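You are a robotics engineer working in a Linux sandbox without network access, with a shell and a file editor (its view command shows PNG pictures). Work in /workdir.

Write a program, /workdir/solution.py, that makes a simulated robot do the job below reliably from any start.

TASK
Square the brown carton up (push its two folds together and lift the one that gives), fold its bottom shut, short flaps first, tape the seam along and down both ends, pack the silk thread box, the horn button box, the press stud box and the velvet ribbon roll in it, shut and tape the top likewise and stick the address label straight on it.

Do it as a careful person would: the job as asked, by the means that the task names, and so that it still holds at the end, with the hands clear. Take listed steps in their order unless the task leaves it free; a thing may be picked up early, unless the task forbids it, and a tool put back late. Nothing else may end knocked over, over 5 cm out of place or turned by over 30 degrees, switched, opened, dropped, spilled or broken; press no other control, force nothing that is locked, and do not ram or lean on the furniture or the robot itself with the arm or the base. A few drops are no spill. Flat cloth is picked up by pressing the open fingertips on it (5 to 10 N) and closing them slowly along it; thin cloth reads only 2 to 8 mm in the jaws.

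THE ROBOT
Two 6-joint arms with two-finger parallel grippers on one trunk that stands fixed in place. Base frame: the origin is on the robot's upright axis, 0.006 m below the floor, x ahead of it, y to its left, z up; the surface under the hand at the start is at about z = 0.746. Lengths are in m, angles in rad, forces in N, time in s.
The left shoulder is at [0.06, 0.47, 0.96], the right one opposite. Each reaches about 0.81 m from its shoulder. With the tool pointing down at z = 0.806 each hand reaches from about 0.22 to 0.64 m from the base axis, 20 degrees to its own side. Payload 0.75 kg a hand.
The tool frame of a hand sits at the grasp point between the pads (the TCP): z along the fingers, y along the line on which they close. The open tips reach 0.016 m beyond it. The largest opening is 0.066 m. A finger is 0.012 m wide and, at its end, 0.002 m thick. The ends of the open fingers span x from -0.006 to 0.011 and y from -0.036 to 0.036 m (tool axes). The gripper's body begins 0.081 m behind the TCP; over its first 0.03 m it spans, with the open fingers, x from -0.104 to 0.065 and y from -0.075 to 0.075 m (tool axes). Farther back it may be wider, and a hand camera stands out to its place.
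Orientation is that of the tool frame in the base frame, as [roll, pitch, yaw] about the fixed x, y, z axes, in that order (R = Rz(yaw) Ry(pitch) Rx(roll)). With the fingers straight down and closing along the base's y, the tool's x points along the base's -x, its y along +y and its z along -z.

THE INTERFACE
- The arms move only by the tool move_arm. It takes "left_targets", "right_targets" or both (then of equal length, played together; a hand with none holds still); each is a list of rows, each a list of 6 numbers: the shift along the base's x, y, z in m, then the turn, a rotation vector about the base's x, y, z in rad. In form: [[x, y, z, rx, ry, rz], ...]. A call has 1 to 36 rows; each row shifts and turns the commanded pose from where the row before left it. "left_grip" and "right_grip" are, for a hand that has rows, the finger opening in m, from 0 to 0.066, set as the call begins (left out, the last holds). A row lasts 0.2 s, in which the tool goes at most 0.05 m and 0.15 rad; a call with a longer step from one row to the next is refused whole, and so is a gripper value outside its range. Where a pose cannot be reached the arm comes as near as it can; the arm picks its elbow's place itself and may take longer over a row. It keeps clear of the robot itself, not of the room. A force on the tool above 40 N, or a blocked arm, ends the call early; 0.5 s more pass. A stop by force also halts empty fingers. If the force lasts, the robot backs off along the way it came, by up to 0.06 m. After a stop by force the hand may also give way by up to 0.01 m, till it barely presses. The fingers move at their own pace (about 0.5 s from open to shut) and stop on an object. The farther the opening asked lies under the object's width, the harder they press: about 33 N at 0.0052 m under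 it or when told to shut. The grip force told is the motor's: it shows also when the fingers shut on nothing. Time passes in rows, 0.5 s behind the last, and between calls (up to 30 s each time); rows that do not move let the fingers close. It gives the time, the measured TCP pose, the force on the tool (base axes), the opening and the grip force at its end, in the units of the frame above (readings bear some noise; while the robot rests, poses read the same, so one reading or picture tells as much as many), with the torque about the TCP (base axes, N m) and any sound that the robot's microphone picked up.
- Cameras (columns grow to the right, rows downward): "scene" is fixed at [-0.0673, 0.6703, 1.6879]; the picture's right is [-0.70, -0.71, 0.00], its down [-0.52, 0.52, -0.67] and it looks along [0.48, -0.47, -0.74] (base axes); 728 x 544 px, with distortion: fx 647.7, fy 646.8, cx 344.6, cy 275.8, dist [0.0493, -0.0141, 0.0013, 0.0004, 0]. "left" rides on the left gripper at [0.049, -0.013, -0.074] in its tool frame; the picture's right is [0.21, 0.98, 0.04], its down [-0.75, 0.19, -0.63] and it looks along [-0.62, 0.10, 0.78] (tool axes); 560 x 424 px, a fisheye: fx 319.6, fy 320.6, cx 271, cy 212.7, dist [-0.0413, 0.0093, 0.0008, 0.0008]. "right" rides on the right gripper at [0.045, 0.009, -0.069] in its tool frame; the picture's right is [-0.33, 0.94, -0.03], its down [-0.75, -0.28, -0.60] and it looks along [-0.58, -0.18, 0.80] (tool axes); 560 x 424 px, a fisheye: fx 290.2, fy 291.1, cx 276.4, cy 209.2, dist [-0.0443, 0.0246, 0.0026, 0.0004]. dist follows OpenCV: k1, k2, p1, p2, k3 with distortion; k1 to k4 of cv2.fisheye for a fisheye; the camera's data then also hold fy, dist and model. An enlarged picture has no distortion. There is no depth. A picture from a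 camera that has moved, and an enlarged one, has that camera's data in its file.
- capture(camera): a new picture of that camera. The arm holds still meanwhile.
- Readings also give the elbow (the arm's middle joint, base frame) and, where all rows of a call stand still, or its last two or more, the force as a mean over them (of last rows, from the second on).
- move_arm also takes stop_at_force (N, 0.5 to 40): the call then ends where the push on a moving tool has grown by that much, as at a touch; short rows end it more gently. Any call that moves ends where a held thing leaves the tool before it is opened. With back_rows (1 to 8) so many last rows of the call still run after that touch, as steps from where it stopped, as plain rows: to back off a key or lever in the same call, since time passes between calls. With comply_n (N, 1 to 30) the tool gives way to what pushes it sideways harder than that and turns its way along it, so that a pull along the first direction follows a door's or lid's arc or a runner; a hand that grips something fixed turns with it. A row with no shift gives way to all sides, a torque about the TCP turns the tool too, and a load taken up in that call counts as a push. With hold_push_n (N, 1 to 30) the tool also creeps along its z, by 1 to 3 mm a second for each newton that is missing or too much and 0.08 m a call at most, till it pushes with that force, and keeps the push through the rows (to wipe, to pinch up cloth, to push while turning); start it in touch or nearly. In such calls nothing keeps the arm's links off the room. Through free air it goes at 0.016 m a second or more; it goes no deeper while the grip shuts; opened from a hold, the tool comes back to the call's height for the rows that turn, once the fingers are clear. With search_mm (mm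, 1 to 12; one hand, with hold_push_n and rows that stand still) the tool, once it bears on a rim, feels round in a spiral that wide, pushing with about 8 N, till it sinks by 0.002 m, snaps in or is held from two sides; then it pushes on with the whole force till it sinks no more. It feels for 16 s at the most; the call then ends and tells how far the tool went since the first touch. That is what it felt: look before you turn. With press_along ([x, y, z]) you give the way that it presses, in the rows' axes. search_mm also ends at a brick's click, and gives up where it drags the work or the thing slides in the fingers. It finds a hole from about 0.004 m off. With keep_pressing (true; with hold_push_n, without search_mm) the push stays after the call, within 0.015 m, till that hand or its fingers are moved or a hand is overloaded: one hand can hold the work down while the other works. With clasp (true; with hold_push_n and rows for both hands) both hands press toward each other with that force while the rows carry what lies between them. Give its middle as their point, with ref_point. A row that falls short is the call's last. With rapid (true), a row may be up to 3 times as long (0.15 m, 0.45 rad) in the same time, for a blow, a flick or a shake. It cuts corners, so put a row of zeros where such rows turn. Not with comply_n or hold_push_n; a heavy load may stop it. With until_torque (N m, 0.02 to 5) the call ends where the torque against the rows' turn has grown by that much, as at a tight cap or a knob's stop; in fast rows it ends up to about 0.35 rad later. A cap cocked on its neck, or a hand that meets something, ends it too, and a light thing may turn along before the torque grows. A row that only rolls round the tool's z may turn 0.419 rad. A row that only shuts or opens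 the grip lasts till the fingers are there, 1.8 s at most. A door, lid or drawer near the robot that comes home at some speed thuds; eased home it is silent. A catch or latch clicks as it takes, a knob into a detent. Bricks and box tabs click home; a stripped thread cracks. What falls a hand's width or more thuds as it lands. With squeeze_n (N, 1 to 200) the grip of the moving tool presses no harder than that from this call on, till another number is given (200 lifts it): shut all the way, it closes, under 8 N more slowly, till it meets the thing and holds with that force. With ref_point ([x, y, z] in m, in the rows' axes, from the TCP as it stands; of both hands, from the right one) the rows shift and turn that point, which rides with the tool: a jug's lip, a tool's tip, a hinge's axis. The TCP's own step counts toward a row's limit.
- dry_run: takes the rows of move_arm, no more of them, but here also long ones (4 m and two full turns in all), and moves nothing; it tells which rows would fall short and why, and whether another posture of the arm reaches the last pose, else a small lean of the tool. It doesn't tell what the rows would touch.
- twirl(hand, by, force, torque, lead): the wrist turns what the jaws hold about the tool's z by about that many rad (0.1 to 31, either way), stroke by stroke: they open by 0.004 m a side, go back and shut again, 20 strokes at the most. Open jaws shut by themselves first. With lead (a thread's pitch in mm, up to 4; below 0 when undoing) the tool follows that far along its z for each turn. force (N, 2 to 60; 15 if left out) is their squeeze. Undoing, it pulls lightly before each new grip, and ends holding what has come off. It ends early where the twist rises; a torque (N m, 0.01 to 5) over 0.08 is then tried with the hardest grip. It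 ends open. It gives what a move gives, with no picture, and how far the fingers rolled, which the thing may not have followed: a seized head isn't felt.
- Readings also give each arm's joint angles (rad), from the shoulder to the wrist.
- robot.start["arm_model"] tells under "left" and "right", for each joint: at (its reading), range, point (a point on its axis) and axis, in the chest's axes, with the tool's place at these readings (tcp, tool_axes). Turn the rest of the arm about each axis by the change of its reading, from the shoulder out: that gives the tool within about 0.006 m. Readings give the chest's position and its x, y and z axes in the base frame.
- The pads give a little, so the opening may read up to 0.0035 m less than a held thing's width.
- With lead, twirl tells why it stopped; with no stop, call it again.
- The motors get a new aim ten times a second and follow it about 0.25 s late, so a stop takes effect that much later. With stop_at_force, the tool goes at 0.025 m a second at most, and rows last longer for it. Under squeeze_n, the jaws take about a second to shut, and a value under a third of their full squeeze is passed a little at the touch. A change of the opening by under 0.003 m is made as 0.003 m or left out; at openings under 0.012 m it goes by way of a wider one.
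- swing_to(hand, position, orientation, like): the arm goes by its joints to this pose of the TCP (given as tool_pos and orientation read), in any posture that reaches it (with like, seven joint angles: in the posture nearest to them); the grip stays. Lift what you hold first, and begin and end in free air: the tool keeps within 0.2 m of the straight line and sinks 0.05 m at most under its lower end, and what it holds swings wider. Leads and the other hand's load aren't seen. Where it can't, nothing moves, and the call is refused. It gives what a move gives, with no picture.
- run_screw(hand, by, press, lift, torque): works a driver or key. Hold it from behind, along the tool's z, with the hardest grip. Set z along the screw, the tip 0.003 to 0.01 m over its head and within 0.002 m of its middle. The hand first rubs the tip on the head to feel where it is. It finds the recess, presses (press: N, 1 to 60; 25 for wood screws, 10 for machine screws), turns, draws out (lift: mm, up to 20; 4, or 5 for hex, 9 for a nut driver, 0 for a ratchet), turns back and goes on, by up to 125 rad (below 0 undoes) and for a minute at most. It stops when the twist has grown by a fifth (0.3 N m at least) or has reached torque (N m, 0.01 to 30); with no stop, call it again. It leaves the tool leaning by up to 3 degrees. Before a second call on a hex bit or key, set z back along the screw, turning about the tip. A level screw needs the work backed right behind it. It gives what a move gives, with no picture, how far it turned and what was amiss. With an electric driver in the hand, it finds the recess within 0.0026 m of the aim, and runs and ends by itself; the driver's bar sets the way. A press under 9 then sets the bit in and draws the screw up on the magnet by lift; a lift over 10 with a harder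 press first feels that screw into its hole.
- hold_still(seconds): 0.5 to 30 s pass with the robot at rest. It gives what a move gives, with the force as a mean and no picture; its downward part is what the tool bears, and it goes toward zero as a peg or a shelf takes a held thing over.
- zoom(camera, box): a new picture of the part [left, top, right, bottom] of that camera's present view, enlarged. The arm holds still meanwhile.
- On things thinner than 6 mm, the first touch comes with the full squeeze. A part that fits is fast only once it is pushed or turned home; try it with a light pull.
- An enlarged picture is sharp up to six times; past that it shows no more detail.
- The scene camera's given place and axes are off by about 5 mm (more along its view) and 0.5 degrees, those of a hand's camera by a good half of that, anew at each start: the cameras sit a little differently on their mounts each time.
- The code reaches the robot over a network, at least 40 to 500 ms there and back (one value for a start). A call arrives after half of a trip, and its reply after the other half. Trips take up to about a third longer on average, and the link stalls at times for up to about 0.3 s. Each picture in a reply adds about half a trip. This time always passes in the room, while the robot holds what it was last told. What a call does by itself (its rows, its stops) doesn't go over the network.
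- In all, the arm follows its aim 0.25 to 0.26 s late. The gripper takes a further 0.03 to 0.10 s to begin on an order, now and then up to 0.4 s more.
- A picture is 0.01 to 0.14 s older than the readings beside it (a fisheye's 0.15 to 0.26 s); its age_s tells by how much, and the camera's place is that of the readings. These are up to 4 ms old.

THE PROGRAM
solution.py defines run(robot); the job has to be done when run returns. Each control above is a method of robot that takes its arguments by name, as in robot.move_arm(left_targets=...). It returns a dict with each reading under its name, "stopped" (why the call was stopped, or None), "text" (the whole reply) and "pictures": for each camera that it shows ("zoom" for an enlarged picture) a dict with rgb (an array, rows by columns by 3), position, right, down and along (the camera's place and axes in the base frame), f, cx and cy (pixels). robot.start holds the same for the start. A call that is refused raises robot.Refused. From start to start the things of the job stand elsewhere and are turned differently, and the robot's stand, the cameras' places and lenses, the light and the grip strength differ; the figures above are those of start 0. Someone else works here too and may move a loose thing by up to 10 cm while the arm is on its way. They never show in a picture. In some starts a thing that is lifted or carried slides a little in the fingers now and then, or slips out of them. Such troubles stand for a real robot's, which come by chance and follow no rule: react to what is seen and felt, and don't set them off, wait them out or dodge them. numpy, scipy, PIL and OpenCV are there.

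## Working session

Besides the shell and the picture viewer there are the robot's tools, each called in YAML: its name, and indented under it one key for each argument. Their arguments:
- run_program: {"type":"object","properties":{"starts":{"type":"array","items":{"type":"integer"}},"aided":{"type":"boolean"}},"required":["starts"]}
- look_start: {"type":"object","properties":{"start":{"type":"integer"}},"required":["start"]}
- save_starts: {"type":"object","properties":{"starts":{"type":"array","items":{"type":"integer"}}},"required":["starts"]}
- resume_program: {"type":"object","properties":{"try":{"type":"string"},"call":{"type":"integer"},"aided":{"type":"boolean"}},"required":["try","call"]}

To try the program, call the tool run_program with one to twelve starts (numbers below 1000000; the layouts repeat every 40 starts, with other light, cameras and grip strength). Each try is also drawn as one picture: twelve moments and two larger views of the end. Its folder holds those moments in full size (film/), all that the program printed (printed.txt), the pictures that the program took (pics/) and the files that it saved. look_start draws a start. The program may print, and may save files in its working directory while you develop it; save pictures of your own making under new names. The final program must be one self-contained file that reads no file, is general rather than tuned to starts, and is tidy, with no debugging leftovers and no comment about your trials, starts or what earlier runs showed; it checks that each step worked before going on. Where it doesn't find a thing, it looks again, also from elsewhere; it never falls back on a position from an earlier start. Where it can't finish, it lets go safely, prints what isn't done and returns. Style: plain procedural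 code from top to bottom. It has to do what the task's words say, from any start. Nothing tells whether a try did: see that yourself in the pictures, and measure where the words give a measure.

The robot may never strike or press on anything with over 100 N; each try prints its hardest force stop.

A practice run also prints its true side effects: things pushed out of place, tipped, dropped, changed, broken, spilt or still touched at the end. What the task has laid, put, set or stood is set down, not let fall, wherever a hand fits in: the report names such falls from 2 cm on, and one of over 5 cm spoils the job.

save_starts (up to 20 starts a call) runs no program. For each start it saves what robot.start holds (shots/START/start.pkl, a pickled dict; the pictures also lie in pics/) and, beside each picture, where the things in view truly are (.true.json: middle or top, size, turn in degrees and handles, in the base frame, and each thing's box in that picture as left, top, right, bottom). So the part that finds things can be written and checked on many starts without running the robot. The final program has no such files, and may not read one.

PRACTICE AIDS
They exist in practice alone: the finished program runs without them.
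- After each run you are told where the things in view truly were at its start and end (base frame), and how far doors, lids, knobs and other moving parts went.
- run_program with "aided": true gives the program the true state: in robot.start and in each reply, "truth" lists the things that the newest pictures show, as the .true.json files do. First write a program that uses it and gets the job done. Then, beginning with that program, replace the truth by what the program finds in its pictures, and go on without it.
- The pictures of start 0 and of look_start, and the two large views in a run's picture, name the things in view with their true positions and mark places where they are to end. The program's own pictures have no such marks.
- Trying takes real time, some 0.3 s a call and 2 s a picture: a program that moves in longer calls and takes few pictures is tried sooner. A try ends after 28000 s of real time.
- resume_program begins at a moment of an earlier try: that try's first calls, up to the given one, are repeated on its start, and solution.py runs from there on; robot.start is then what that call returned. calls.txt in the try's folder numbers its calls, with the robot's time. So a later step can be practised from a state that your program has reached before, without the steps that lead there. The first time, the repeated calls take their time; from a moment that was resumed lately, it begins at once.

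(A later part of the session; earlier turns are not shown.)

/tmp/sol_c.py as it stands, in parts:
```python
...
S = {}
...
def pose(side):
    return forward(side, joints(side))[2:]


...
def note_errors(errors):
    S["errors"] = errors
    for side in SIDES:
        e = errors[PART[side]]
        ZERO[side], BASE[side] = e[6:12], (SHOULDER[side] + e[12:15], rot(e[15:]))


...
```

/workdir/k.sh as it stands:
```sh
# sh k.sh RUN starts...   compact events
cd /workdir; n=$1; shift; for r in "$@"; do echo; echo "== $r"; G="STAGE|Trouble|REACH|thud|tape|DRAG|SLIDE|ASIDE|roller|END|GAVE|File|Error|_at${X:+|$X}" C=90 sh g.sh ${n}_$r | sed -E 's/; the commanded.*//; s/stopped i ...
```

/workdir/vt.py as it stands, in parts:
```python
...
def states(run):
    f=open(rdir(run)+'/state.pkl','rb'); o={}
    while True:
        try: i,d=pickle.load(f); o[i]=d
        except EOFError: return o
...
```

```bash
cd /workdir && sed -n 330,570p src/4_sight.py; cat dev/h.py; cat s.sh e.sh kk.sh g.sh c.sh w.sh
```

```text
            return np.r_[S["errors"], v[42:]], cov, cameras


def viewing_poses(side):
    """A round of very different postures in which a hand's camera sees the flat carton."""
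    o, k = S["flat"]
    random, found = np.random.default_rng(1), []
    for _ in range(3000):
        m = tool(*random.uniform([0, -180, -180], [85, 180, 180]))
        p = o - k[:, 1] * random.uniform(*((0, 0.1) if side == "left" else (0.1, 0.3))) - m @ (EYE + GAZE * random.uniform(0.27, 0.42))
        if len(found) < 60 and (m @ GAZE)[2] < -0.6 and p[2] > o[2] + 0.13 and margin(side, [(p, m)], 0.066, beside=resting(other(side))) > 0.02:
            found.append(postures(side, [(p, m)])[1][0])
    picked = [S[side]["q"]]
    for _ in range(9):
        picked.append(max(found, key=lambda q: np.linalg.norm((q - picked) * [2, 2, 2, 1, 1, 0.5], axis=1).min()))
    return [forward(side, q)[2:] for q in sorted(picked[1:], key=lambda q: q[5])]


def survey():
    """Find the board, and learn the errors of cameras and arms from many views of it."""
    def note_table():
        note_errors(v[:42])
        o, b = S["board"] = standing(v[42:46])
        S["flat"] = standing(v[[46, 47, 44, 48]])
        S["room"].update(board=[block(o, b, (-200, -600, -100), (600, 600, 0))],
                         leaflet=[block(o + b @ [0.2, 0, -0.012], b @ spin(Y, 30), (0, -280, 0), (100, 340, 300))])

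    def learn(cameras):
        new = fit(table_model(cameras, True), np.r_[v[:49], 0 * STRAY], block_diag(cov[:49, :49], np.diag(STRAY ** 2)), RED)
        return new[:2] if new[2].mean() > 0.35 else (v, cov)

    note_errors(np.zeros(42))
    S["scene"] = prepared("scene", S["robot"].start["pictures"]["scene"])
    S["room"] = {"board": [block(np.zeros(3), np.eye(3), (200, -900, 600), (900, 600, 850))]}
    v, cov, cameras = find_board()
    for camera in cameras[1::-1]:
        v, cov = learn([camera])
    note_table()
    o, b = S["board"]
    for side in SIDES[::-1]:
        travel(other(side), [(SHOULDER[other(side)] * [5, 1.2, 1.1], tool(0, 0, 0))])
        for i, at in enumerate(viewing_poses(side)):
            travel(side, [at])
            own, *enlarged = look(side, at=None if i % 3 else o + b[:, 1] * (i - 3) * 0.09, span=0.25)
            v, cov = learn([own])
            cameras += enlarged
    v, cov = learn(cameras[2:])
    note_table()
    S["scene"], *cameras = (placed(camera, v) for camera in (S["scene"], *cameras[:3]))
    bare = put(strokes(oblong(160, 410, 0))[:, 0], *S["board"])
    S["cast"] = dict.fromkeys(PART, 0)
    for camera in cameras:
        S["cast"][camera["name"]] = np.median(chroma(camera, bare[None, in_view(camera, bare, [])])[0], axis=0)


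def values(o, m):
    return np.r_[o, heading_of(m[:, 1]) * DEG - np.pi / 2]


def find_flat():
    S["flat"] = standing(locate("flat carton", lambda v: (put(FLAT_EDGES, *standing(v)), []), values(*S["flat"]),
                                [0.015, 0.015, 0.0005, 0.08], 0.45, CARTON, "right", rising=RED))
    S["room"]["walls"] = [flat_block(*S["flat"])]


def find_gun():
    """Find the tape gun's roll, and then which way its handle points."""
    def shape(v):
        return put(GUN_EDGES - HUB, *standing(v)), []

    g, k = S["gun"]
    mean, cov = values(ground(g + k @ HUB), k), np.diag([0.015, 0.015, 0.002, 0.1]) ** 2
    for cameras in looks("tape gun", g + Z * 0.05, "right"):
        model = shown(cameras, shape, blocks_but("leaflet", "board", "gun"))
        for seeds in ([mean], round_about(mean)):
            v = best_fit(model, seeds, cov)[0]
            v, _, found = best_fit(model, [np.r_[ground(v[:3]), v[3] + turn] for turn in np.arange(0, 6.1, 0.3)], cov)
            if found.mean() > 0.58 and len(found) > 60:
                hub, k = standing(v)
                return note_lying_gun(ground(hub) - k @ HUB, k)


def find_roller():
    """See how the tape gun sits in the jaws. Gives its shift and turn there."""
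    def shape(v):
        roll = [(HUB + Z * 0.027, spin(Z, turn), np.array([0.039, 0.039, 0.025])) for turn in (0, 30, 60)]
        return put(put(GUN_EDGES, *gun_in_jaws(v)), *pose("right")), moved(moved(roll, *gun_in_jaws(v)), *pose("right"))

    held, S["held"]["right"] = S["held"]["right"], []
    model = shown(look("right", at=pose("right")[0] - Z * 0.07), shape, [])
    S["held"]["right"] = held
    for shifts, swivels in (([0], range(-18, 19, 6)), (np.arange(-0.024, 0.025, 0.012), range(-40, 41, 10))):
        v, _, found = best_fit(model, [np.r_[x, 0, z, Y * swivel * DEG] for x, z, swivel in product(shifts, shifts, swivels)],
                               np.diag([0.004, 0.001, 0.004, 0.02, 0.06, 0.02]) ** 2)
        if found.mean() > 0.55:
            note_gun(*gun_in_jaws(v))
            return v
    raise Trouble("the tape gun can't be seen in the hand")


def label_shape(v):
    return put(LABEL_EDGES[:, ::-1], *standing(v)), []


def label_at(o, m, sides, under):
    """By how many degrees the label is turned from these axes, if it is seen at about this place."""
    model = shown(look(*sides, at=o), label_shape, blocks_but("leaflet", "board", *under))
    v, _, found = fit(model, values(o, m), np.diag([0.012, 0.012, 0.001, 0.1]) ** 2, BLUE)
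    return heading_of(standing(v)[1][:, 0] @ m) if found.mean() > 0.48 and len(found) > 20 else None


def find_label():
    S["label"] = standing(locate("address label", label_shape, values(*S["label"]),
                                 [0.015, 0.015, 0.001, 0.08], 0.45, ["label", "feeder"], "left", rising=BLUE))
    S["room"].update(feeder=[block(*S["label"], (-38, -60, -75), (85, 60, 1))], label=[block(*S["label"], (-58, -38, -3), (57, 38, 2))])


def find_good(name, side):
    """Find one of the goods by its cream top, fit its outline, and make sure by the colour of its sides."""
    half = np.array(GOODS[name]) / 2
    x, y, z = half * [1, 1, 2]
    if "roll" in name:
        edges, waist = strokes(circle(x, z), circle(x, 0)), strokes(circle(x, z / 2))
        cores = [(Z * z / 2, spin(Z, a), half * [0.72, 0.72, 1]) for a in (0, 30, 60)]
    else:
        edges = strokes(oblong(x, y, z), oblong(0.9 * x, 0.73 * y, z), oblong(x, y, 0), *zip(oblong(x, y, 0)[1:], oblong(x, y, z)[1:]))
        waist, cores = strokes(oblong(x, y, z / 2)), [(Z * z / 2, np.eye(3), half)]

    def shape(v):
        return put(edges * v[4], *standing(v)), moved([(c * v[4] / 1000, k, h * v[4] / 1000) for c, k, h in cores], *standing(v))

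    def has_hue(v):
        points = put(waist[:, 0] * v[4], *standing(v))
        seen = np.concatenate([tinted(camera, points[None], HUES[name])[0, in_view(camera, points, blocks + shape(v)[1])] for camera in cameras])
        return seen.sum() > 1 + 0.2 * len(seen)

    last = [c for c, _, _ in S["room"].pop(name, [])]
    around = ground(last[0] if last else S["label"][0] - X * 0.08) + Z * z / 1000
    blocks = blocks_but("leaflet", "board")
    cov = np.diag([0.01, 0.01, 0.002, 0.001 if "roll" in name else 0.15, 0.04]) ** 2
    for cameras in looks(name, around, side):
        for spot in [*cream_tops(cameras, HUES[name], around, blocks), *last]:
            seeds = [np.r_[ground(spot), turn, 1] for turn in np.arange(0, 3, 9 if "roll" in name else 0.4)]
            v, _, found = best_fit(shown(cameras, shape, blocks), seeds, cov)
            if found.mean() > 0.57 and len(found) > 30 and (has_hue(v) or any(np.linalg.norm((c - v[:3])[:2]) < 0.015 for c in last)):
                o, k = standing(v)
                S["room"][name] = [(o + Z * z * v[4] / 2000, k, half * v[4] / 1000)]
                return


def find_goods():
    """Find those of the goods whose places aren't known."""
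    for name in GOODS:
        if name not in S["room"] and name not in S["packed"]:
            find_good(name, "left")


def tube_shape(c, k, shear, flaps, bottom_open):
    """Edges and thin blocks of the carton with its upper flaps at these angles."""
    edges, blocks = [], []
    for i, angle in enumerate(flaps):
        o, m = wall_frame(c, k, i, shear)
        hinge, axes = o + m[:, 2] * HINGE[i % 2], m @ spin(Y, -angle)
        wide, high = 1000 * HALF[1 - i % 2], 1000 * HINGE[i % 2]
        edges += [put(FLAP_EDGES[i % 2], hinge, axes), put(WALL_EDGES[bottom_open][i % 2], o, m)]
        blocks += [block(hinge, axes, (-0.2, 4 - wide, 1), (0.2, wide - 4, 73)),
                   block(o, m, (-0.2, -wide, -high - 73 * bottom_open), (0.2, wide, high))]
    return np.vstack(edges), blocks


def find_lying():
    """Find the opened carton as it lies on its lower long wall."""
    o, k = S["flat"]

    def lying(v):
        c, m = standing(v)
        return c + m @ spin(X, -v[4]) @ Z * HALF[0], m @ spin(Y, -90), v[4]

    def shape(v):
        return tube_shape(*lying(v), v[5:], True)

    seeds = [np.r_[values(o + k @ [0, y - HALF[1], CARD / 2], k), shear, 0, 0, 0, 0]
             for y, shear in product(np.arange(-0.08, 0.09, 0.04), range(-15, 91, 15))]
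    for cameras in looks("opened carton", lying(seeds[0])[0] + k[:, 1] * 0.08, *SIDES):
        v, _, found = best_fit(shown(cameras, shape, blocks_but("leaflet", "board", *CARTON)), seeds,
                               np.diag([0.02, 0.02, 0.0005, 0.12, 8, 4, 4, 4, 4]) ** 2)
        if found.mean() > 0.35:
            c, m = standing(v)
            S["flat"] = c + m @ [0, HALF[1], -CARD / 2], m
            S["room"]["walls"] = [flat_block(*S["flat"]), *shape(v)[1]]
            return lying(v)


def find_carton(*free):
    """Find the standing carton and the angles of its upper flaps."""
    c, k = S["carton"]
    bottom_open = bool(c[2] - S["board"][0][2] > 0.09)
    spread = np.array([0.015, 0.015, 0.0005, 0.1, 6 if bottom_open else 1, *(1 if angle > 85 else 10 for angle in S["flaps"])])
    mean = np.r_[values(c, k), S["shear"], S["flaps"]]
    for cameras in looks("carton", c + Z * 0.02, *free):
        model = shown(cameras, lambda v: tube_shape(*standing(v), v[4], v[5:], bottom_open), blocks_but("leaflet", "board", *CARTON))
        for seeds in ([mean], round_about(mean)):
            v = best_fit(model, seeds, np.diag(spread) ** 2)[0]
            for i in () if S["taped"] else (7, 5, 6, 8):
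                v[i] = max([v[i], *range(-78, 95, 2)], key=lambda angle: match(model(np.r_[v[:i], angle, v[i + 1:]]))
                           - (0.4 if mean[i] > 80 else 0.05) * min(abs(angle - mean[i]), 40))
            v, _, found = fit(model, v, np.diag(np.r_[spread[:5] / 3, 2, 2, 2, 2]) ** 2)
            if found.mean() > 0.35:
                return note_carton(np.r_[v[:2], c[2]], standing(v)[1], [90] * 4 if S["taped"] else v[5:], v[4])


def gun_in_jaws(v):
    """The gun's place and axes in the hand, once it has shifted and turned about the pads."""
    axes = rot(v[3:]) @ GUN_GRASP.T
    return v[:3] - TIP - axes @ (HANDLE - GUN_GRASP @ TIP), axes


def note_gun(g, axes):
    S["roller"], S["room"]["gun"] = (g + axes @ ROLLER, axes), []
    S["load"]["right"], S["held"]["right"] = "gun", gun_blocks(g, axes)


def seen_tape(cameras):
    """How much more orange than the card beside it the seam is, from 48 mm down one end to as far down the other."""
    c, k = S["carton"]
    end = HALF[1] + CARD / 2
    stops = [(sign * end, LID - down, sign * Y) for sign, down in product((-1, 1), (0.012, 0.03, 0.048))]
    stops += [(y, LID, Z) for y in np.linspace(-0.095, 0.095, 11)]
    found = []
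    for y, z, normal in stops:
        points = c + np.array([(x, y, z) for x in (-0.01, -0.005, 0.005, 0.01, -0.055, -0.045, 0.045, 0.055)]) @ k.T
        tints = [chroma(camera, points[None])[0] @ [0.5, -0.85] for camera in cameras
                 if unit(camera["position"] - points[0]) @ k @ normal > 0.25 and in_view(camera, points, blocks_but("leaflet", "board", *CARTON)).all()]
        found.append(max((tint[:4].mean() - tint[4:].mean() for tint in tints), default=np.nan))
    return np.array(found)

from scipy.optimize import least_squares
import pickle, os, time, traceback, warnings
warnings.simplefilter('ignore')
np.set_printoptions(precision=4,suppress=True,linewidth=200)
D=DEG
DOWN=np.diag([-1.,1,-1])
VERB=[1]
class Wrap:
    def __init__(s,r,n): s.r=r; s.n=n; s.Refused=r.Refused; s.start=r.start; s.f=open('state.pkl','wb'); s.last=None; s.mid=False
    def dump(s):
        if s.last and VERB[0]:
            r=S['reply']; k,kw=s.last; o=''
            for h in SIDES:
                if h+'_targets' in kw or kw.get('hand')==h:
                    a,b=pose(h); p,m=aim(h)
                    o+=f"{h[0].upper()}{(a*1000).round().astype(int)} e{((a-p)*1000).round().astype(int)} {np.degrees(np.linalg.norm(rotvec(b@m.T))):.0f}d F{np.round(r[h+'_contact_force']).astype(int)} g{r[h+'_grip_width']*1000:.1f} "
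            if o and not s.mid: print(s.n,' '.join(o.split()),r['stopped'] or '','REACH' if 'out of reach' in r['text'] else '',*[f'{k}: {v}' for k,v in r.items() if not k.startswith(('left_','right_','chest')) and 'allow' not in k and 'stop' not in k and k not in('stopped','text','time','arm_model','truth','pictures')],tline())
        s.last=None
        d={k:v for k,v in S.items() if k not in('robot','shots','fresh')}
        if 'scene' in d: d['scene']={k:v for k,v in d['scene'].items() if k not in('rgb','shade','slopes','free','robot')}
        d['reply']=d['reply']; d['reply']={k:v for k,v in d['reply'].items() if k not in('pictures','truth')}
        pickle.dump((s.n,d),s.f); s.f.flush()
    def __getattr__(s,k):
        def f(**kw):
            s.dump(); s.n+=1; r=getattr(s.r,k)(**kw); s.last=(k,kw); s.mid=len(kw.get('left_targets',kw.get('right_targets',[])))==36 and not r['stopped']; truth(r); return r
        return f
def truth(r):
    S.setdefault('fresh',{}).update({t['name']:t for t in r.get('truth',[])})
    S.setdefault('T',{}).update({t['name']:t for t in r.get('truth',[])})
    for t in r.get('truth',[]):
        if t['name'].endswith('wall'): S['wall']=180-t['now'] if 'back' in t['name'] else t['now']
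def tline():
    o=f"| W{S.get('wall',0):.0f} "; T=S['T']
    for n in sorted(T):
        t=T[n]
        if 'now' in t:
            if abs(t['now'])>2.5 and 'wall' not in n: o+=''.join(w[0] for w in n.split()[2:4]).upper()+f"={t['now']:.0f} "
        elif n in('brown carton','red tape gun')[:S.get('tn',1)]: o+=f"{n.split()[-1][0]}{[round(1000*v) for v in t.get('centre',t.get('top'))]} y{t.get('yaw'):.0f} t{t.get('tilt')} ".replace(', ',',')
    if o==S.get('tline'): return ''
    S['tline']=o
    return o
def say(*a):
    S['robot'].dump(); print('  ',*a,tline())
def load_state():
    f=open(f'/workdir/runs/{RESUME[0]}/state.pkl','rb'); o=None
    try:
        while True:
            i,d=pickle.load(f)
            if i==int(RESUME[1]) and (o is None or d.get('staged')==i and o.get('stagename')!=d.get('stagename')): o=d
    except EOFError: return o
def run(robot):
    n=0; S.update(reply=robot.start,room={},load=dict.fromkeys(SIDES),held={s:[] for s in SIDES},packed=[],pinned={},taped=False,lifted=False)
    for s in SIDES: S[s]={}; reset_aim(s)
    if RESUME:
        n=int(RESUME[1]); f=open(f'/workdir/runs/{RESUME[0]}/state.pkl','rb')
        d=load_state()
        if 'r' in d:
            for s in SIDES: p,m=d.pop(s); reset_aim(s,(p+m@TIP,m))
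            d.pop('r')
        S.update(d); S['reply']=robot.start
        if 'errors' in S: note_errors(S['errors']); S['scene']['free']=np.zeros((544,728)); S['place']=S.get('place') or 'gun' in S and work_place(); 'gun' in S and S.setdefault('home',(S['gun'][0]+S['gun'][1][:,1]*S.get('aside',0),S['gun'][1]))
    else: S['cam']={k:v for k,v in robot.start['pictures']['scene'].items() if k!='rgb'}
    S['robot']=Wrap(robot,n); truth(robot.start)
    try: main(S['robot'])
    except Exception: S['robot'].dump(); print("\n".join(l for l in traceback.format_exc().split("\n") if l.startswith("  File") or not l.startswith(" "))[-500:])
    finally: S['robot'].dump(); print('END',S['robot'].n,round(S['reply']['time'])); print(' '*3000)
def peek(p,half=0.2):
    c=S['scene']; uv=project(c,p); h=half*c['f']/np.dot(np.array(p)-c['position'],c['along'])
    w=h*4/3; u=np.clip(uv[0],w,728-w); v=np.clip(uv[1],h,544-h)
    return S['robot'].zoom(camera='scene',box=[int(max(0,u-w)),int(max(0,v-h)),int(min(728,u+w)),int(min(544,v+h))])
def cap(c='scene'): return S['robot'].capture(camera=c)
def variant(starts):
    b=np.array(S['T']['black project board']['centre'][:2])
    P={0:(.469,-.283),1:(.419,-.157),2:(.42,-.164),3:(.522,-.234),4:(.483,-.283),5:(.483,-.093),6:(.469,-.148),7:(.45,-.178),8:(.485,-.198),9:(.441,-.153),10:(.464,-.194),11:(.482,-.305),12:(.403,-.207),13:(.39,-.405),14:(.479,-.331),15:(.482,-.172),16:(.479,-.136),17:(.504,-.105),18:(.456,-.226),19:(.458,-.123)}
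    return int(np.argmin([np.linalg.norm(b-P[s]) for s in starts]))
def wall(): return S['wall']
def ang(n): return S['T'][f'brown carton {n} flap']['now']
def tboard():
    b=S['T']['black project board']; return np.array(b['centre'])+Z*0.006,rot(Z*(b['yaw']+90)*D)
def tcarton():
    """middle of the walls; axes: x front->back wall, y right->left wall, z toward the bottom flaps"""
    c={k:np.array(S['T'][('brown carton '+k).strip()]['centre']) for k in('','back wall','left wall','right wall')}
    y=unit(c['left wall']-c['right wall']); x=c['back wall']-c['']; x=unit(x-y*(x@y))
    return sum(c.values())/4,np.column_stack([x,y,np.cross(x,y)])
def flat():
    t=S['T']['brown carton left wall']; i=S['T']['brown carton inside']; C=rot(Z*(i['yaw']+90)*D)
    o=np.array(t['centre'])+C@[0,0.075,0]; o[2]=S['T']['black project board']['foot_top_z'][1]
    return o,C
def sync():
    for s in SIDES: take_up(s)
def cstate():
    c,K=tcarton(); say('carton',(c*1000).round(),'x',K[:,0].round(2),'z',K[:,2].round(2))
def qs(side,p,m): print(side,posture(side,p,m))
def gunframe():
    o,B=tboard(); return o+B@[0.007,-0.321,0],B@rot(Z*10*D)
def lean(tilt, heading=90):
    """The direction that is tilt degrees from straight down, toward a heading."""
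    t, h = tilt * DEG, heading * DEG
    return np.array([np.sin(t) * np.cos(h), np.sin(t) * np.sin(h), -np.cos(t)])


def lab():
    t=S['T']['address label']; say('label',t['centre'],t['yaw'],t['tilt'],t['foot_top_z'])
# sh s.sh RUN FIRST LAST  (resume at a stage)   |  ST=n sh s.sh - survey LAST
cd /workdir; echo "def main(robot):
    for n in ('long flaps','short flaps'): S.get('room',{}).pop(n,0)
    staged('$2','${3:-end}')" > dev/t.py
if [ "$1" = - ]; then sh b.sh; else r=$(basename $(ls -d runs/$1* | head -1)); n=$(grep "STAGE $2 at" runs/$r/printed.txt | awk '{print $4}'); echo "resume $r $n"; sh b.sh $r $n; fi
cd /workdir; python3 -c "
import sys; sys.path.insert(0,'/workdir')
from r import *
exec(sys.stdin.read())"
# sh kk.sh RUN starts...   very compact events
cd /workdir; sh k.sh "$@" | sed -E 's/SURVEY 0;THINGS [0-9]+;//; s/roller q0\.[0-9]+\/[0-9]+ \[[-0-9,]+\] \[[-0-9,]+\] slip \[-?[0-9]+,(-?[0-9]+),-?[0-9]+\]/s\1/g; s/tape( [-0-9]+)( [-0-9]+)( [-0-9]+)( [-0-9]+)( [-0-9]+)( [-0-9]+)[-0-9 ]*/T\2\3\5\6/g; s/(label -?[0-9]+\.[0-9])[0-9]*/\1/; s/x [RL]\[[^;]*;/;/g' | cut -c1-${C:-700}
# sh g.sh RUN_startN  [from to]   events only, or all calls in a range
cd /workdir; f=runs/$(echo $1 | sed 's/_/_start/')/printed.txt
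if [ -n "$2" ]; then grep -v '^ *$' $f | awk -v a=$2 -v b=$3 '$1~/^[0-9]+$/{n=$1} n>=a&&n<=b'; else grep -v '^ *$' $f | grep -vE 'TIGHT.*: [0-9]' | grep -E '^[^0-9]|stopped|REACH|thud|snap|force|left the' | sed -E 's/\|.*//' | grep -E "${G:-.}"; fi | sed -E 's/ [BFLR][BT]=(89|90)//g; s/ +/ /g; s/\[ /[/g; s/W90 //; s/ t90//; s/ g0.0//g; s/ [01]d//g' | cut -c1-${C:-170}
# coverage: sh c.sh starts...   (only failures and very tight places)
cd /workdir; cp solution.py /tmp/sol_c.py; echo $* | tr ' ' '\n' | xargs -P 2 -I{} sh -c 'echo "{}: $(SOL=/tmp/sol_c.py V=1 OMP_NUM_THREADS=1 nice python3 dev/dry.py {} | grep -E "TIGHT.*: -([3-9]|[0-9][0-9])|Trouble|Error|STAGE|LAYOUT|DRAG" | awk "/STAGE/{st=\$2;next}{printf \"[%s] %s; \",st,\$0}" | sed -E "s/ +/ /g; s/\[square\] ASIDE |TIGHT |Trouble: |there is no room to |\[\] LAYOUT //g; s/ \([0-9]+s\)//g")"' | sort -n
cd /workdir; W=1 V=1 python3 dev/dry.py $1 | grep -E 'WHY|TIGHT|Trouble|Error|STAGE|File' | grep -vE ' in (run|main|staged|job|choose)' | sed -E 's/ +/ /g' | tail -${2:-12} | cut -c1-260
```

```bash
cd /workdir && cp -r src bak/src_101; sh kk.sh 101 0 5 8 9 10 11 14 15; echo; C=150 sh g.sh 101_8 494 506
```

```text
== 0
SQUARE 120;ASIDE silk;ASIDE velve;SLIDE [-117,9,0] -4;STAND 204;BRACE 220;SEAL1 256;s0;! the tape doesn't take;s-1;s-8;! the tape doesn't take;s-12;s-2;! the tape doesn't take;s-3;s-1;! the tape doesn't take;s-4;GAVE UP seal1;END 583 1417;
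== 5
SQUARE 118;SLIDE [-19,0,0] 0;STAND 156;BRACE 170;SEAL1 206;s1;s-3;T 28 26 41 40;ASIDE 321;TURN 325;OPEN 347;SILK 391;HORN 432;PRESS 473;VELVET 515;SEAL2 558;s1;s-2;T 24 23 39 41;TIDY 672;PEEL 676;_at q0.05/54 label None;LABEL 697;_at q0.70/159 label -0.8;END 721;END 721 1655;
== 8
SQUARE 115;ASIDE velve;STAND 160;BRACE 175;SEAL1 209;s-5;! the tape doesn't take;s-17;s-6;! the tape doesn't take;s-16;s-5;s-17;T 35 34 49 44;ASIDE 479;TURN 483;! row 25 (right hand): the held thing left the tool;3x ! the carton can't be found;GAVE UP turn;END 593 1246;
== 9
SQUARE 123;STAND 151;BRACE 166;SEAL1 202;s-5;! the tape doesn't take;s-16;s-5;s-17;T - - 36 37;T 21 21 38 37;ASIDE 407;TURN 411;OPEN 436;SILK 477;! the silk thread box can't be found;HORN 584;! row 6 (right hand): the held thing left the tool;PRESS 649;VELVET 694;SEAL2 738;! row 7 (right hand): the force on the tool passed its limit at 49 N (th;s-5;s-16;T - - 39 42;T 27 25 39 42;TIDY 890;PEEL 895;_at q0.12/71 label None;LABEL 916;_at q0.68/145 label 0.9;END 940;END 940 1928;
== 10
SQUARE 123;STAND 153;BRACE 167;SEAL1 201;s-1;s-15;T 23 24 33 34;ASIDE 318;TURN 322;OPEN 344;SILK 379;HORN 410;PRESS 455;VELVET 502;SEAL2 545;s-2;s-14;T 26 27 32 34;TIDY 659;PEEL 663;_at q0.16/105 label None;LABEL 684;_at q0.67/162 label -0.1;END 708;END 708 1641;
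== 11
SQUARE 121;ASIDE silk;ASIDE velve;SLIDE [-79,33,0] -8;STAND 191;BRACE 205;SEAL1 242;s-7;! the tape doesn't take;! row 22 (right hand): the held thing left the tool;DRAG gun [-58,-164,0] -55;! the tape gun can't be found;DRAG gun [-58,-164,0] -55;! the tape gun can't be found;DRAG gun [-58,-164,0] -55;! the tape gun can't be found;DRAG gun [-58,-164,0] -55;! the tape gun can't be found;! the tape gun can't be taken;DRAG gun [-58,-164,0] -55;! the tape gun can't be found;DRAG gun [-58,-164,0] -55;! the tape gun can't be found;DRAG gun [-58,-164,0] -55;! the tape gun can't be found;DRAG gun [-58,-164,0] -55;! the tape gun can't be found;! the tape gun can't be taken;DRAG gun [-58,-164,0] -55;! 
== 14
SQUARE 117;ASIDE silk;ASIDE velve;SLIDE [-124,46,0] 0;STAND 183;BRACE 199;SEAL1 233;s0;! the tape doesn't take;s-1;s-4;! the tape doesn't take;s-9;s-1;! the tape doesn't take;s-3;s-2;! the tape doesn't take;s-5;! row 1 (right hand): the held thing left the tool;GAVE UP seal1;END 549 1397;
== 15
SQUARE 118;ASIDE velve;STAND 161;BRACE 175;SEAL1 210;s-5;! the tape doesn't take;s-14;s-5;s-15;T - - 44 39;T 30 29 46 41;ASIDE 409;TURN 414;OPEN 437;SILK 476;HORN 518;PRESS 562;VELVET 605;SEAL2 650;s-7;s-14;T - - 46 47;T 30 29 48 49;TIDY 777;PEEL 782;_at q0.10/108 label None;LABEL 803;_at q0.63/151 label 0.0;END 827;END 827 1991;

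494 L[346 -173 942] e[4 -1 5] F[3 -9 10] | W89 c[353,-209,886] y-49 
495 L[345 -171 942] e[5 -4 25] 3d F[3 -8 16] 
496 R[430 -308 780] e[-1 -2 -2] F[2 0 2] g35.9 
497 R[431 -306 783] e[0 0 1] F[-8 -2 3] g35.9 
498 R[400 -271 781] e[4 -4 -1] F[11 -2 -5] g35.9 | W89 c[339,-195,886] y-51 RT=11 
499 R[399 -270 782] e[3 -4 0] F[7 -3 0] g2.3 | W89 c[341,-191,886] y-50 RT=6 
500 R[402 -270 783] e[1 2 1] F[-6 3 -4] g2.3 | W89 c[342,-192,886] y-49 RT=6 
501 L[330 -155 982] e[1 1 -1] F[6 -16 1] | W89 c[344,-194,886] y-49 RT=6 
502 L[241 120 1215] e[2 1 -1] F[2 -6 3] g65.9 
Trouble: stopped in row 25 (right hand): the held thing left the tool; the commanded pose is now the measured one
503 R[300 -153 1000] e[0 0 0] F[1 1 0] stopped in row 25 (right hand): the held thing left the tool; the commanded pose is now the measured one | W89 
505 R[321 -207 1041] e[-1 0 -2] F[0 0 -6] 
```

```bash
cd /workdir && cat dev/aid.py | head -150; cat b.sh; cat dev/smoke.py
```

```text
import sys
def tblock(n):
    t=S['T'][n]; return [(np.array(t['centre']),rot(Z*t['yaw']*D),np.array(t['size'])/2)]
def I(v): return str(np.round(v).astype(int).tolist()).replace(' ','')
def skew(): return S['board'][0]-tboard()[0]
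def dry_survey():
    o,B=S['board']=tboard(); S['gun']=gunframe(); S['label']=o+B@[.08,.3,.075],B
    S['room']={'board':[block(o,B,(-200,-600,-100),(600,600,0))],'feeder':[block(o,B,(42,240,0),(165,360,76))],'label':[block(o,B,(22,262,72),(137,338,77))],
      'leaflet':[block(o+B@[0.2,0,-0.012],B@rot(Y*30*D),(0,-280,0),(100,340,300))],'gun':gun_blocks(*gunframe())}
    for n in GOODS: S['room'][n]=tblock(n)
    S['flat']=flat() if 'brown carton left wall' in S['T'] else (o+B@[0.005,0.18,0],B); dry_find_flat()
_slide=slide
def slide(spot,places):
    print('   SLIDE',I((places[-1][0]-places[0][0])@S['board'][1]*1000),round(heading_of(places[0][1].T@places[-1][1][:,0]))); _slide(spot,places); S['slid']=places[-1]; S.pop('slid') if 'carton' in S else 0
    if DRY and 'carton' not in S: S['flat']=places[-1]
_drag=drag_gun
def drag_gun(g): print('   DRAG gun',I((g[0]-S['gun'][0])*1000),round(heading_of(S['gun'][1].T@g[1][:,0]))); _drag(g)
def dry_find_gun(): note_lying_gun(*(S['gun'] if 'home' in S else gunframe()))
_pushing=pushing
def pushing(side,p,m,f): return (p,m) if DRY and (side in S['pinned'] or sys._getframe(1).f_code.co_name=='level') else _pushing(side,p,m,f)
_aside=move_aside
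def move_aside(n,*f): print('   ASIDE',n[:5]); _aside(n,*f)
def dry_find_flat(): S['room']['walls']=[block(*S['flat'],(-126,-362,0),(126,0,12))]
RNG=None
def dry_find_carton(*free):
    if RNG and len(free)==2:
        c,k=S['carton']; note_carton(c+RNG.normal(0,0.006,3)*[1,1,0],spin(Z,RNG.normal(0,1.5))@k,S['flaps'],S['shear'])
def dry_find_lying(): return *S['room']['walls'][0][:2],0
def off_survey(r): return 'board',I((S['board'][0]-tboard()[0])*1000),'zero',I(ZERO['left']*1000),I(ZERO['right']*1000)
def off_find_flat(r): g=S.pop('slid',0); return I((S['flat'][0]-skew()-flat()[0])*1000),*(['miss',I((S['flat'][0]-g[0])@g[1]*1000),round(heading_of(g[1].T@S['flat'][1][:,0]))] if g else [])
def off_find_gun(r): t=S['T']['red tape gun']; return I((S['gun'][0]-skew()-t['centre']+Z*.029)*1000),round(heading_of(S['gun'][1][:,0])-t['yaw'])
def off_find_label(r): return I((S['label'][0]-skew()-S['T']['address label']['centre'])*1000),
def off_find_good(r,n,side):
    a,b=S['room'][n][0],tblock(n)[0]; return n[:5],I((a[0]-skew()-b[0])*1000),round((heading_of(a[1][:,0])-S['T'][n]['yaw']+90)%180-90)*('roll' not in n),I((a[2]-b[2])*2000),'t',S['T'][n]['tilt']
def off_find_lying(r): return I((r[0]-skew()-tcarton()[0])*1000),round(r[2])
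def off_find_carton(r,*a):
    c,k=S['carton']; up=c[2]-S['board'][0][2]>0.08; names=('back','left','front','right') if up else ('front','left','back','right'); F=S['fresh']; e=[]; f=[]
    for i,n in enumerate(names):
        w='brown carton'+('' if n=='front' else f' {n} wall'); fl=f"brown carton {n} {'bottom' if up else 'top'} flap"
        if w in F: e.append((wall_frame(c,k,i,S['shear'])[0]-skew()-F[w]['centre'])[:2]*1000)
        f.append(f"{S['flaps'][i]:.0f}"+('?' if fl not in F else f"({F[fl]['now']:.0f})" if abs(F[fl]['now']-S['flaps'][i])>3 else ''))
    return I(np.mean(e,0)),round(np.abs(e).max()),'at',I((c-S['place'][0])[:2]*1000),round(heading_of(S['place'][1].T@k[:,0])),'sh',round(S['shear']),'fl',*f
def off_find_roller(r):
    t=S['T']['red tape gun']; p,m=pose('right'); G0=m@S['roller'][1]
    h=np.array(t['handles'][0]) if 'handles' in t else None
    def res(v):
        G=rot(v)@G0; r=[np.arccos(G[2,2])-t['tilt']*D,np.cross(G[:,0],[np.cos(t['yaw']*D),np.sin(t['yaw']*D),0])[2],*(v*0.02)]
        return r+(list((h-t['centre']-G@[-0.094,-0.017,0])/0.095) if h is not None else list(np.cross(G[:,1],G0[:,1])*0.2))
    s=least_squares(res,np.zeros(3)); G=rot(s.x)@G0; R=t['centre']+G@[0.141,-0.051,0]+skew()
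    return I(np.degrees(rotvec(G0.T@G))),I(S['carton'][1].T@(p+m@S['roller'][0]-R)*1000),'slip',I(np.degrees(rotvec(S['roller'][1]@GUN_GRASP)))
def off_seen_tape(r,*a): return ' '.join('-' if v!=v else f'{v*100:.0f}' for v in r),
def dry_find_roller():
    v=np.r_[0,0,0,0,float(os.environ.get("SW",0))*DEG,0]; note_gun(*gun_in_jaws(v)); return v
def dry_label_at(o,m,s,u): return 0 if u==CARTON else None
def off_label_at(r,*a): return 'label',r
def dry_seen_tape(*a): return np.ones(3)
_look=look
def look(*a,**k): return [] if DRY else _look(*a,**k)
_fit=fit; _best_fit=best_fit; LAST={}
def fit(model,*a):
    r=_fit(model,*a); LAST.update(m=model,r=r); return r
def best_fit(model,*a):
    r=_best_fit(model,*a); LAST.update(m=model,r=r); return r
def overlay(name):
    ims=[]
    for c,e,b in LAST['m'](LAST['r'][0]):
        sc=480/c['rgb'].shape[1]; im=cv2.resize((255*(c['rgb']/255.)**0.7).astype(np.uint8),(480,round(c['rgb'].shape[0]*sc)),interpolation=cv2.INTER_AREA)
        for u in (project(c,e[in_view(c,e[:,0],b),0])+0.5)*sc-0.5: cv2.circle(im,tuple(np.rint(u*16).astype(int).tolist()),10,(0,255,0),-1,cv2.LINE_AA,4)
        ims.append(cv2.resize(im,(480,362)))
    cv2.imwrite(f"v{S['robot'].n:03d}_{name}.jpg",np.hstack(ims)[:,:,::-1])
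def hook(name):
    f=globals()[name]
    def g(*a):
        if DRY: return globals().get('dry_'+name,lambda *a:None)(*a)
        S['fresh']={}; t=time.process_time(); LAST.clear()
        try: r=f(*a)
        finally:
            if LAST: overlay(name[5:])
        try: o=globals()['off_'+name](r,*a)
        except Exception as e: o=(str(r)[:30] if name!='find_board' else '',)
        say(name[5:],*((f"q{LAST['r'][2].mean():.2f}/{len(LAST['r'][2])}",) if LAST else ()),*o,*([f'{time.process_time()-t:.0f}s'] if time.process_time()-t>8 else [])); return r
    globals()[name]=g
for _n in [n for n in globals() if n in('survey','label_at') or n.startswith(('find_','seen_')) and n!='find_goods']: hook(_n)
STAGES='survey things square stand brace seal1 aside turn open silk horn press velvet seal2 tidy peel label end'.split()
class Done(Exception): pass
def staged(first='survey',last='end'):
    def stage(n):
        if STAGES.index(n)<STAGES.index(first): return False
        S.update(staged=S['robot'].n,stagename=n); S['robot'].dump(); print('STAGE',n,'at',S['robot'].n)
        if STAGES.index(n)>STAGES.index(last): raise Done
        return True
    try:
        for n,(_,*step) in zip(STAGES,STEPS):
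            if stage(n):
                if DRY: step[0](*step[1:])
                elif not attempt(*step): print('GAVE UP',n); return
        stage('end')
    except Done: pass
_choose=choose
def choose(what,options,score,enough=0.015,least=0.002):
    t=time.time(); b=_choose(what,options,score,enough,least); s=score(b)
    if s<enough or time.time()-t>3: print(f'   TIGHT {what}: {s*1000:.0f} ({time.time()-t:.0f}s)')
    return b
_margin=margin; CALLS=[]
def margin(side,poses,opening=0.0,near=None,**o):
    v=_margin(side,poses,opening,near,**o); CALLS.append((v,side,poses,opening,near,o)); del CALLS[:-1500]; return v
def explain(side,poses,opening,near,o):
    global LOW,HIGH
    out=[]; bad=0
    for j,at in enumerate(poses):
        lo,hi=LOW,HIGH; LOW,HIGH=lo-9,hi+9; q=posture(side,*at); LOW,HIGH=lo,hi; qq=postures(side,poses)[1]; q=qq[j] if qq else q
        if q is None: d=np.linalg.norm(at[0]-at[1]@(Z*HAND+TIP)-SHOULDER[side]); out.append(f'far{d*1000:.0f}'); bad=max(bad,d-0.59); continue
        s=np.minimum(q-LOW,HIGH-q); c={f'q{s.argmin()}={q[s.argmin()]:.2f}':slack(side,q)}; sk=set(S['room'])
        c['robot']=clearance(side,q,opening,skip=sk,beside=o.get('beside',()))
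        if near: c['near']=clearance(side,q,opening,skip=sk,near=near[j])
        for n in S['room']:
            if n not in o.get('skip',()): c[n]=clearance(side,q,opening,skip=sk-{n},touch=o.get('touch',()))
        n=min(c,key=c.get); out.append(f'{n}:{c[n]*1000:.0f}' if c[n]<0.012 else f'({q[3]:.1f},{q[4]:.1f},{q[5]:.1f})' if j in(0,len(poses)-1) else '.'); bad=max(bad,0.012-c[n])
    return bad,side[0]+' z'+str(poses[0][1][:,2].round(2))+' '+' '.join(out)
def why(n=3):
    for side in SIDES:
        for b,t in sorted(explain(*c[1:]) for c in CALLS if c[1]==side and c[0]<0.012)[:n]: print('   WHY',t)
_choose2=choose
def choose(what,options,score,enough=0.015,least=0.002):
    if not isinstance(options,type(x for x in ())) or 'flaps' not in what and 'turn the' not in what: CALLS.clear()
    try: b=_choose2(what,options,score,enough,least)
    except Trouble:
        if os.environ.get('W'): why()
        raise
    finally: CALLS.clear()
    if os.environ.get('W') and score(b)<enough: why(1)
    return b
_move=move
def slowly(n):
    """split the next moves into single poses, for n calls"""
    global move
    left=[n]
    def f(l=None,r=None,**k):
        l=k.pop('left',l); r=k.pop('right',r)
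        if k.get('step')==0.045: return _move(l,r,**k)
        for i in range(len(l or r)):
            _move(l and [l[i]],r and [r[i]],**k); left[0]-=1
            if left[0]==0: peek(S['carton'][0]+Z*0.08,0.13); raise Done
        return True
    move=f
cd /workdir; (echo "RESUME='$1 $2'.split(); DRY=False"; cat src/*.py dev/h.py dev/aid.py dev/t.py) > solution.py; python3 dev/dry.py $ST
exec(open('/workdir/vt.py').read())
run='097_start12'; st=states(run); states=lambda r:st
def look(*a,**k): return [c for c in cs if c['name'] in (*a,'scene')]
for name,f in dict(gun=find_gun,label=find_label,good=lambda:find_good('silk thread box','left'),flat=find_flat,lying=find_lying,carton=find_carton,roller=find_roller).items():
    n=int(os.path.basename(sorted(glob.glob(rdir(run)+f'/v*_{name}.jpg'))[0])[1:4]); cs=at_call(run,n,2 if name=='roller' else 3); f(); print(name,end=' ')
cs=at_call(run,806,3); c,k=S['carton']; print(seen_tape(cs).shape,label_at(c + k @ [0, 0.012, LID], k @ spin(Z, 90), SIDES, CARTON))
```

```bash
cd /workdir && for r in runs/100_start* runs/101_start*; do n=$(grep "STAGE turn at" $r/printed.txt | awk '{print $4}'); [ -z "$n" ] && continue; echo "== $r"; grep -v '^ *$' $r/printed.txt | awk -v a=$n '$1~/^[0-9]+$/{m=$1} m>=a&&m<=a+24' | grep -B3 -A1 -m1 -E ' g[123]\.[0-9] ' | sed -E 's/ [BFLR][BT]=(89|90)//g; s/ +/ /g; s/W[0-9]+ //; s/ t90//' | cut -c1-120; done
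```

```text
== runs/100_start1
345 R[ 426 -320 766] e[ 4 1 -1] 1d F[-6 1 1] g35.9 
346 R[ 422 -321 769] e[ 0 -1 2] 0d F[ 8 1 -5] g35.9 
347 R[ 393 -284 767] e[ 3 -3 0] 1d F[12 -2 -7] g35.9 | c[339,-224,871] y-52 RT=28 
348 R[ 392 -283 768] e[ 3 -2 0] 1d F[ 8 -2 -1] g2.6 | c[339,-224,871] y-51 RT=28 
349 R[ 395 -283 768] e[1 2 1] 1d F[-6 3 -1] g2.6 | c[341,-224,872] y-51 RT=28 
== runs/100_start2
340 L[ 341 -191 940] e[ 1 -6 28] 3d F[ 2 -7 17] g0.0 
341 R[ 414 -334 776] e[-1 -1 -2] 0d F[-3 0 3] g35.9 
342 R[ 388 -297 773] e[ 3 -6 -5] 1d F[ 9 -3 -7] g35.9 | c[341,-229,883] y-56 RT=25 
343 R[ 388 -296 774] e[ 3 -5 -5] 1d F[10 -3 -1] g2.7 | c[340,-229,883] y-56 RT=26 
344 R[ 388 -297 773] e[-1 0 -5] 1d F[-2 3 0] g2.7 | c[341,-229,883] y-56 RT=24 
== runs/100_start3
364 L[ 369 -166 940] e[ 1 -4 26] 3d F[-1 3 14] g0.0 
365 R[ 435 -312 782] e[-2 1 1] 0d F[-1 -1 3] g35.9 | c[374,-207,885] y-58 
366 R[ 410 -274 780] e[ 1 -4 -1] 1d F[11 -4 -7] g35.9 | c[374,-207,885] y-58 RT=32 
367 R[ 409 -274 780] e[ 1 -4 0] 1d F[ 4 -4 -1] g2.3 | c[373,-207,885] y-59 RT=32 
368 R[ 411 -273 781] e[-2 1 1] 1d F[-7 3 0] g2.3 | c[373,-207,885] y-58 RT=32 
== runs/100_start4
342 R[ 420 -321 779] e[ 4 -1 1] 1d F[-5 1 1] g35.9 
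343 R[ 414 -320 777] e[-2 0 -1] 0d F[ 4 0 -1] g35.9 
344 R[ 387 -282 775] e[ 1 -3 -3] 1d F[10 -2 -7] g35.9 | c[343,-216,884] y-55 RT=30 
345 R[ 386 -281 775] e[ 1 -2 -3] 1d F[ 7 -2 -3] g2.5 | c[342,-216,884] y-55 RT=29 
346 R[ 388 -280 776] e[-2 3 -2] 0d F[-6 4 0] g2.5 | c[343,-216,884] y-55 RT=29 
== runs/100_start6
337 R[ 437 -325 780] e[ 0 -3 -2] 1d F[2 0 3] g36.0 
338 R[ 437 -323 782] e[ 0 -1 -1] 0d F[ 9 0 -4] g36.0 
339 R[ 411 -290 784] e[ 7 -9 1] 2d F[16 -8 -5] g36.0 | c[351,-223,887] y-50 RT=24 
340 R[ 410 -289 784] e[ 6 -8 1] 2d F[15 -7 0] g2.7 | c[350,-223,887] y-50 RT=23 
341 R[ 410 -290 784] e[ 2 -3 2] 1d F[-6 -1 0] g2.7 
== runs/100_start7
307 R[ 423 -325 776] e[3 0 0] 1d F[-1 -1 -4] g35.7 
308 R[ 418 -325 777] e[-1 1 1] 0d F[ 7 0 -6] g35.7 
309 R[ 390 -289 775] e[ 2 -5 -1] 1d F[10 -3 -7] g36.0 | c[346,-221,879] y-54 RT=29 
310 R[ 389 -287 775] e[ 0 -3 -1] 1d F[ 4 -3 -2] g2.4 | c[345,-221,879] y-55 RT=30 
311 R[ 392 -287 776] e[-1 2 1] 1d F[-7 5 0] g2.4 | c[346,-221,880] y-54 RT=30 
== runs/101_start10
333 L[ 335 -179 927] e[ 1 -6 28] 3d F[ 3 -11 18] g0.0 
334 R[ 421 -317 766] e[-1 -2 0] 0d F[-7 -1 4] g35.8 
335 R[ 391 -283 764] e[ 3 -8 -1] 1d F[10 -3 -7] g35.8 | c[342,-213,870] y-49 RT=27 
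336 R[ 390 -281 765] e[ 2 -6 -1] 1d F[ 9 -2 -1] g2.6 | c[342,-213,870] y-50 RT=26 
337 R[ 391 -281 765] e[-2 -1 -1] 0d F[-5 3 -1] g2.6 
== runs/101_start15
426 R[ 427 -314 767] e[-1 -2 -2] 0d F[-5 -2 2] g35.9 
427 R[ 430 -312 769] e[2 0 0] 0d F[-9 -1 3] g35.9 
428 R[ 399 -278 768] e[ 4 -5 -1] 1d F[12 -2 -7] g35.9 | c[341,-216,875] y-50 RT=26 
429 R[ 398 -276 769] e[ 4 -3 0] 1d F[10 -3 -1] g2.5 | c[342,-215,875] y-50 RT=25 
430 R[ 399 -276 769] e[-1 2 0] 0d F[-7 2 -1] g2.5 
== runs/101_start5
336 L[ 355 -190 931] e[ 0 -5 31] 3d F[-2 5 15] g0.0 
337 R[ 431 -333 767] e[-2 -1 1] 1d F[-2 0 3] g35.8 
338 R[ 404 -296 765] e[ 1 -6 -2] 1d F[11 -3 -7] g35.8 | c[355,-232,872] y-54 RT=29 
339 R[ 403 -295 765] e[ 1 -5 -2] 1d F[ 5 -3 -4] g2.6 | c[354,-232,872] y-54 RT=29 
340 R[ 405 -295 766] e[-1 0 -1] 1d F[-10 5 0] g2.6 | c[355,-232,872] y-54 RT=29 
== runs/101_start8
496 R[ 430 -308 780] e[-1 -2 -2] 0d F[2 0 2] g35.9 
497 R[ 431 -306 783] e[0 0 1] 0d F[-8 -2 3] g35.9 
498 R[ 400 -271 781] e[ 4 -4 -1] 1d F[11 -2 -5] g35.9 | c[339,-195,886] y-51 RT=11 
499 R[ 399 -270 782] e[ 3 -4 0] 1d F[ 7 -3 0] g2.3 | c[341,-191,886] y-50 RT=6 
500 R[ 402 -270 783] e[1 2 1] 1d F[-6 3 -4] g2.3 | c[342,-192,886] y-49 RT=6 
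== runs/101_start9
425 R[ 432 -320 764] e[ 3 0 -1] 0d F[-7 0 4] g35.6 
426 R[ 431 -320 765] e[2 0 0] 0d F[ 9 -1 -4] g35.6 
427 R[ 400 -282 764] e[ 2 -2 -1] 1d F[10 -3 -7] g35.6 | c[353,-223,869] y-51 RT=31 
428 R[ 400 -281 764] e[ 3 -2 -1] 1d F[ 8 -2 -2] g2.5 | c[353,-223,869] y-52 RT=30 
429 R[ 403 -281 765] e[1 3 0] 1d F[-6 3 -1] g2.5 | c[355,-223,870] y-51 RT=30 
```

```bash
cd /workdir && cat > /tmp/t1.py <<'EOF'
exec(open('/workdir/vt.py').read())
for run,a,b in (('101_start8',494,501),('101_start10',332,338),('101_start5',335,341),('100_start6',335,342),('101_start9',423,430)):
    st=states(run); print(run)
    for n in range(a,b):
        d=st[n]; S.update(d); note_errors(S['errors'])
        c,k=S['carton']; T=S['T']['brown carton']
        print(n,'L',np.round((pose('left')[0]-c)@k*1000),np.round(S['reply']['left_contact_force']),'R',np.round((pose('right')[0]-c)@k*1000),'C',np.round((np.array(T['centre'])-c)@k*1000),S['reply']['right_grasp_force'])
EOF
python3 /tmp/t1.py
```

```text
101_start8
494 L [-53.  27.  58.] [ 3. -9. 10.] R [ -80. -133.  -72.] C [-71.  -5.   2.] 0.0
495 L [-52.  28.  57.] [ 3. -8. 16.] R [ -80. -133.  -72.] C [-71.  -5.   2.] 0.1
496 L [-52.  28.  57.] [ 1. -6. 17.] R [ -78. -130. -104.] C [-71.  -5.   2.] 0.1
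497 L [-52.  28.  57.] [ 2. -6. 15.] R [ -76. -130. -101.] C [-71.  -5.   2.] 0.1
498 L [-52.  28.  57.] [ 2. -6. 15.] R [ -77.  -83. -103.] C [-73.  15.   2.] 0.0
499 L [-52.  29.  56.] [ 1. -5. 15.] R [ -77.  -82. -102.] C [-69.  16.   2.] 22.4
500 L [-52.  29.  57.] [ 2. -6. 16.] R [ -75.  -83. -101.] C [-68.  15.   2.] 22.1
101_start10
332 L [-56.  28.  60.] [  4. -12.  12.] R [ -79. -135.  -72.] C [-72.  -1.   3.] 0.0
333 L [-56.  30.  60.] [  3. -11.  18.] R [ -79. -135.  -72.] C [-72.  -1.   3.] 0.1
334 L [-56.  30.  59.] [  4. -14.  18.] R [ -78. -131. -102.] C [-72.  -1.   3.] 0.0
335 L [-56.  30.  59.] [  4. -11.  18.] R [ -80.  -86. -103.] C [-72.  -1.   3.] 0.2
336 L [-56.  30.  60.] [  3. -10.  18.] R [ -79.  -84. -103.] C [-72.  -1.   3.] 30.5
337 L [-56.  30.  60.] [  4. -11.  17.] R [ -79.  -84. -103.] C [-72.  -1.   3.] 30.2
101_start5
335 L [-58.  28.  62.] [  6. -14.  13.] R [ -80. -134.  -72.] C [-81.  -3.   3.] 0.0
336 L [-57.  31.  62.] [-2.  5. 15.] R [ -80. -134.  -72.] C [-81.  -3.   3.] 0.1
337 L [-57.  31.  62.] [-1.  3. 14.] R [ -79. -130. -101.] C [-81.  -3.   3.] 0.1
338 L [-57.  31.  62.] [-3.  5. 17.] R [ -80.  -84. -104.] C [-81.  -3.   3.] 0.0
339 L [-57.  31.  62.] [-2.  4. 17.] R [ -79.  -83. -104.] C [-82.  -2.   3.] 33.2
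340 L [-57.  31.  62.] [-0.  2. 17.] R [ -78.  -84. -103.] C [-81.  -3.   3.] 33.0
100_start6
335 L [-56.  30.  60.] [  3. -10.   3.] R [ -79. -138.  -74.] C [-80.   1.   3.] 0.1
336 L [-56.  31.  59.] [ 2. -5. 17.] R [ -79. -138.  -74.] C [-80.   1.   3.] 0.1
337 L [-56.  31.  59.] [ 1. -5. 16.] R [ -78. -132. -104.] C [-80.   1.   3.] 0.0
338 L [-56.  31.  59.] [ 2. -6. 16.] R [ -77. -130. -103.] C [-80.   1.   3.] 0.0
339 L [-56.  31.  59.] [ 0. -2. 18.] R [ -77.  -89. -100.] C [-80.   1.   3.] 0.1
340 L [-56.  31.  59.] [-0. -2. 18.] R [ -77.  -87. -100.] C [-80.   2.   3.] 22.2
341 L [-56.  31.  59.] [ 0. -2. 17.] R [ -77.  -88. -100.] C [-80.   2.   3.] 21.9
101_start9
423 L [-58.  31.  60.] [  4. -12.  11.] R [ -73. -137.  -73.] C [-77.  -6.   2.] 0.1
424 L [-59.  32.  60.] [ 4. -6. 16.] R [ -73. -137.  -73.] C [-77.  -6.   2.] 0.1
425 L [-59.  32.  60.] [ 3. -7. 16.] R [ -75. -131. -103.] C [-77.  -6.   2.] 0.0
426 L [-59.  32.  60.] [ 2. -7. 17.] R [ -75. -131. -102.] C [-77.  -6.   2.] 0.1
427 L [-59.  32.  61.] [ 2. -7. 17.] R [ -76.  -81. -103.] C [-77.  -6.   2.] 0.1
428 L [-59.  32.  61.] [ 2. -6. 16.] R [ -76.  -81. -103.] C [-77.  -6.   2.] 33.0
429 L [-59.  32.  61.] [ 2. -6. 16.] R [ -74.  -83. -102.] C [-75.  -7.   3.] 33.3
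```

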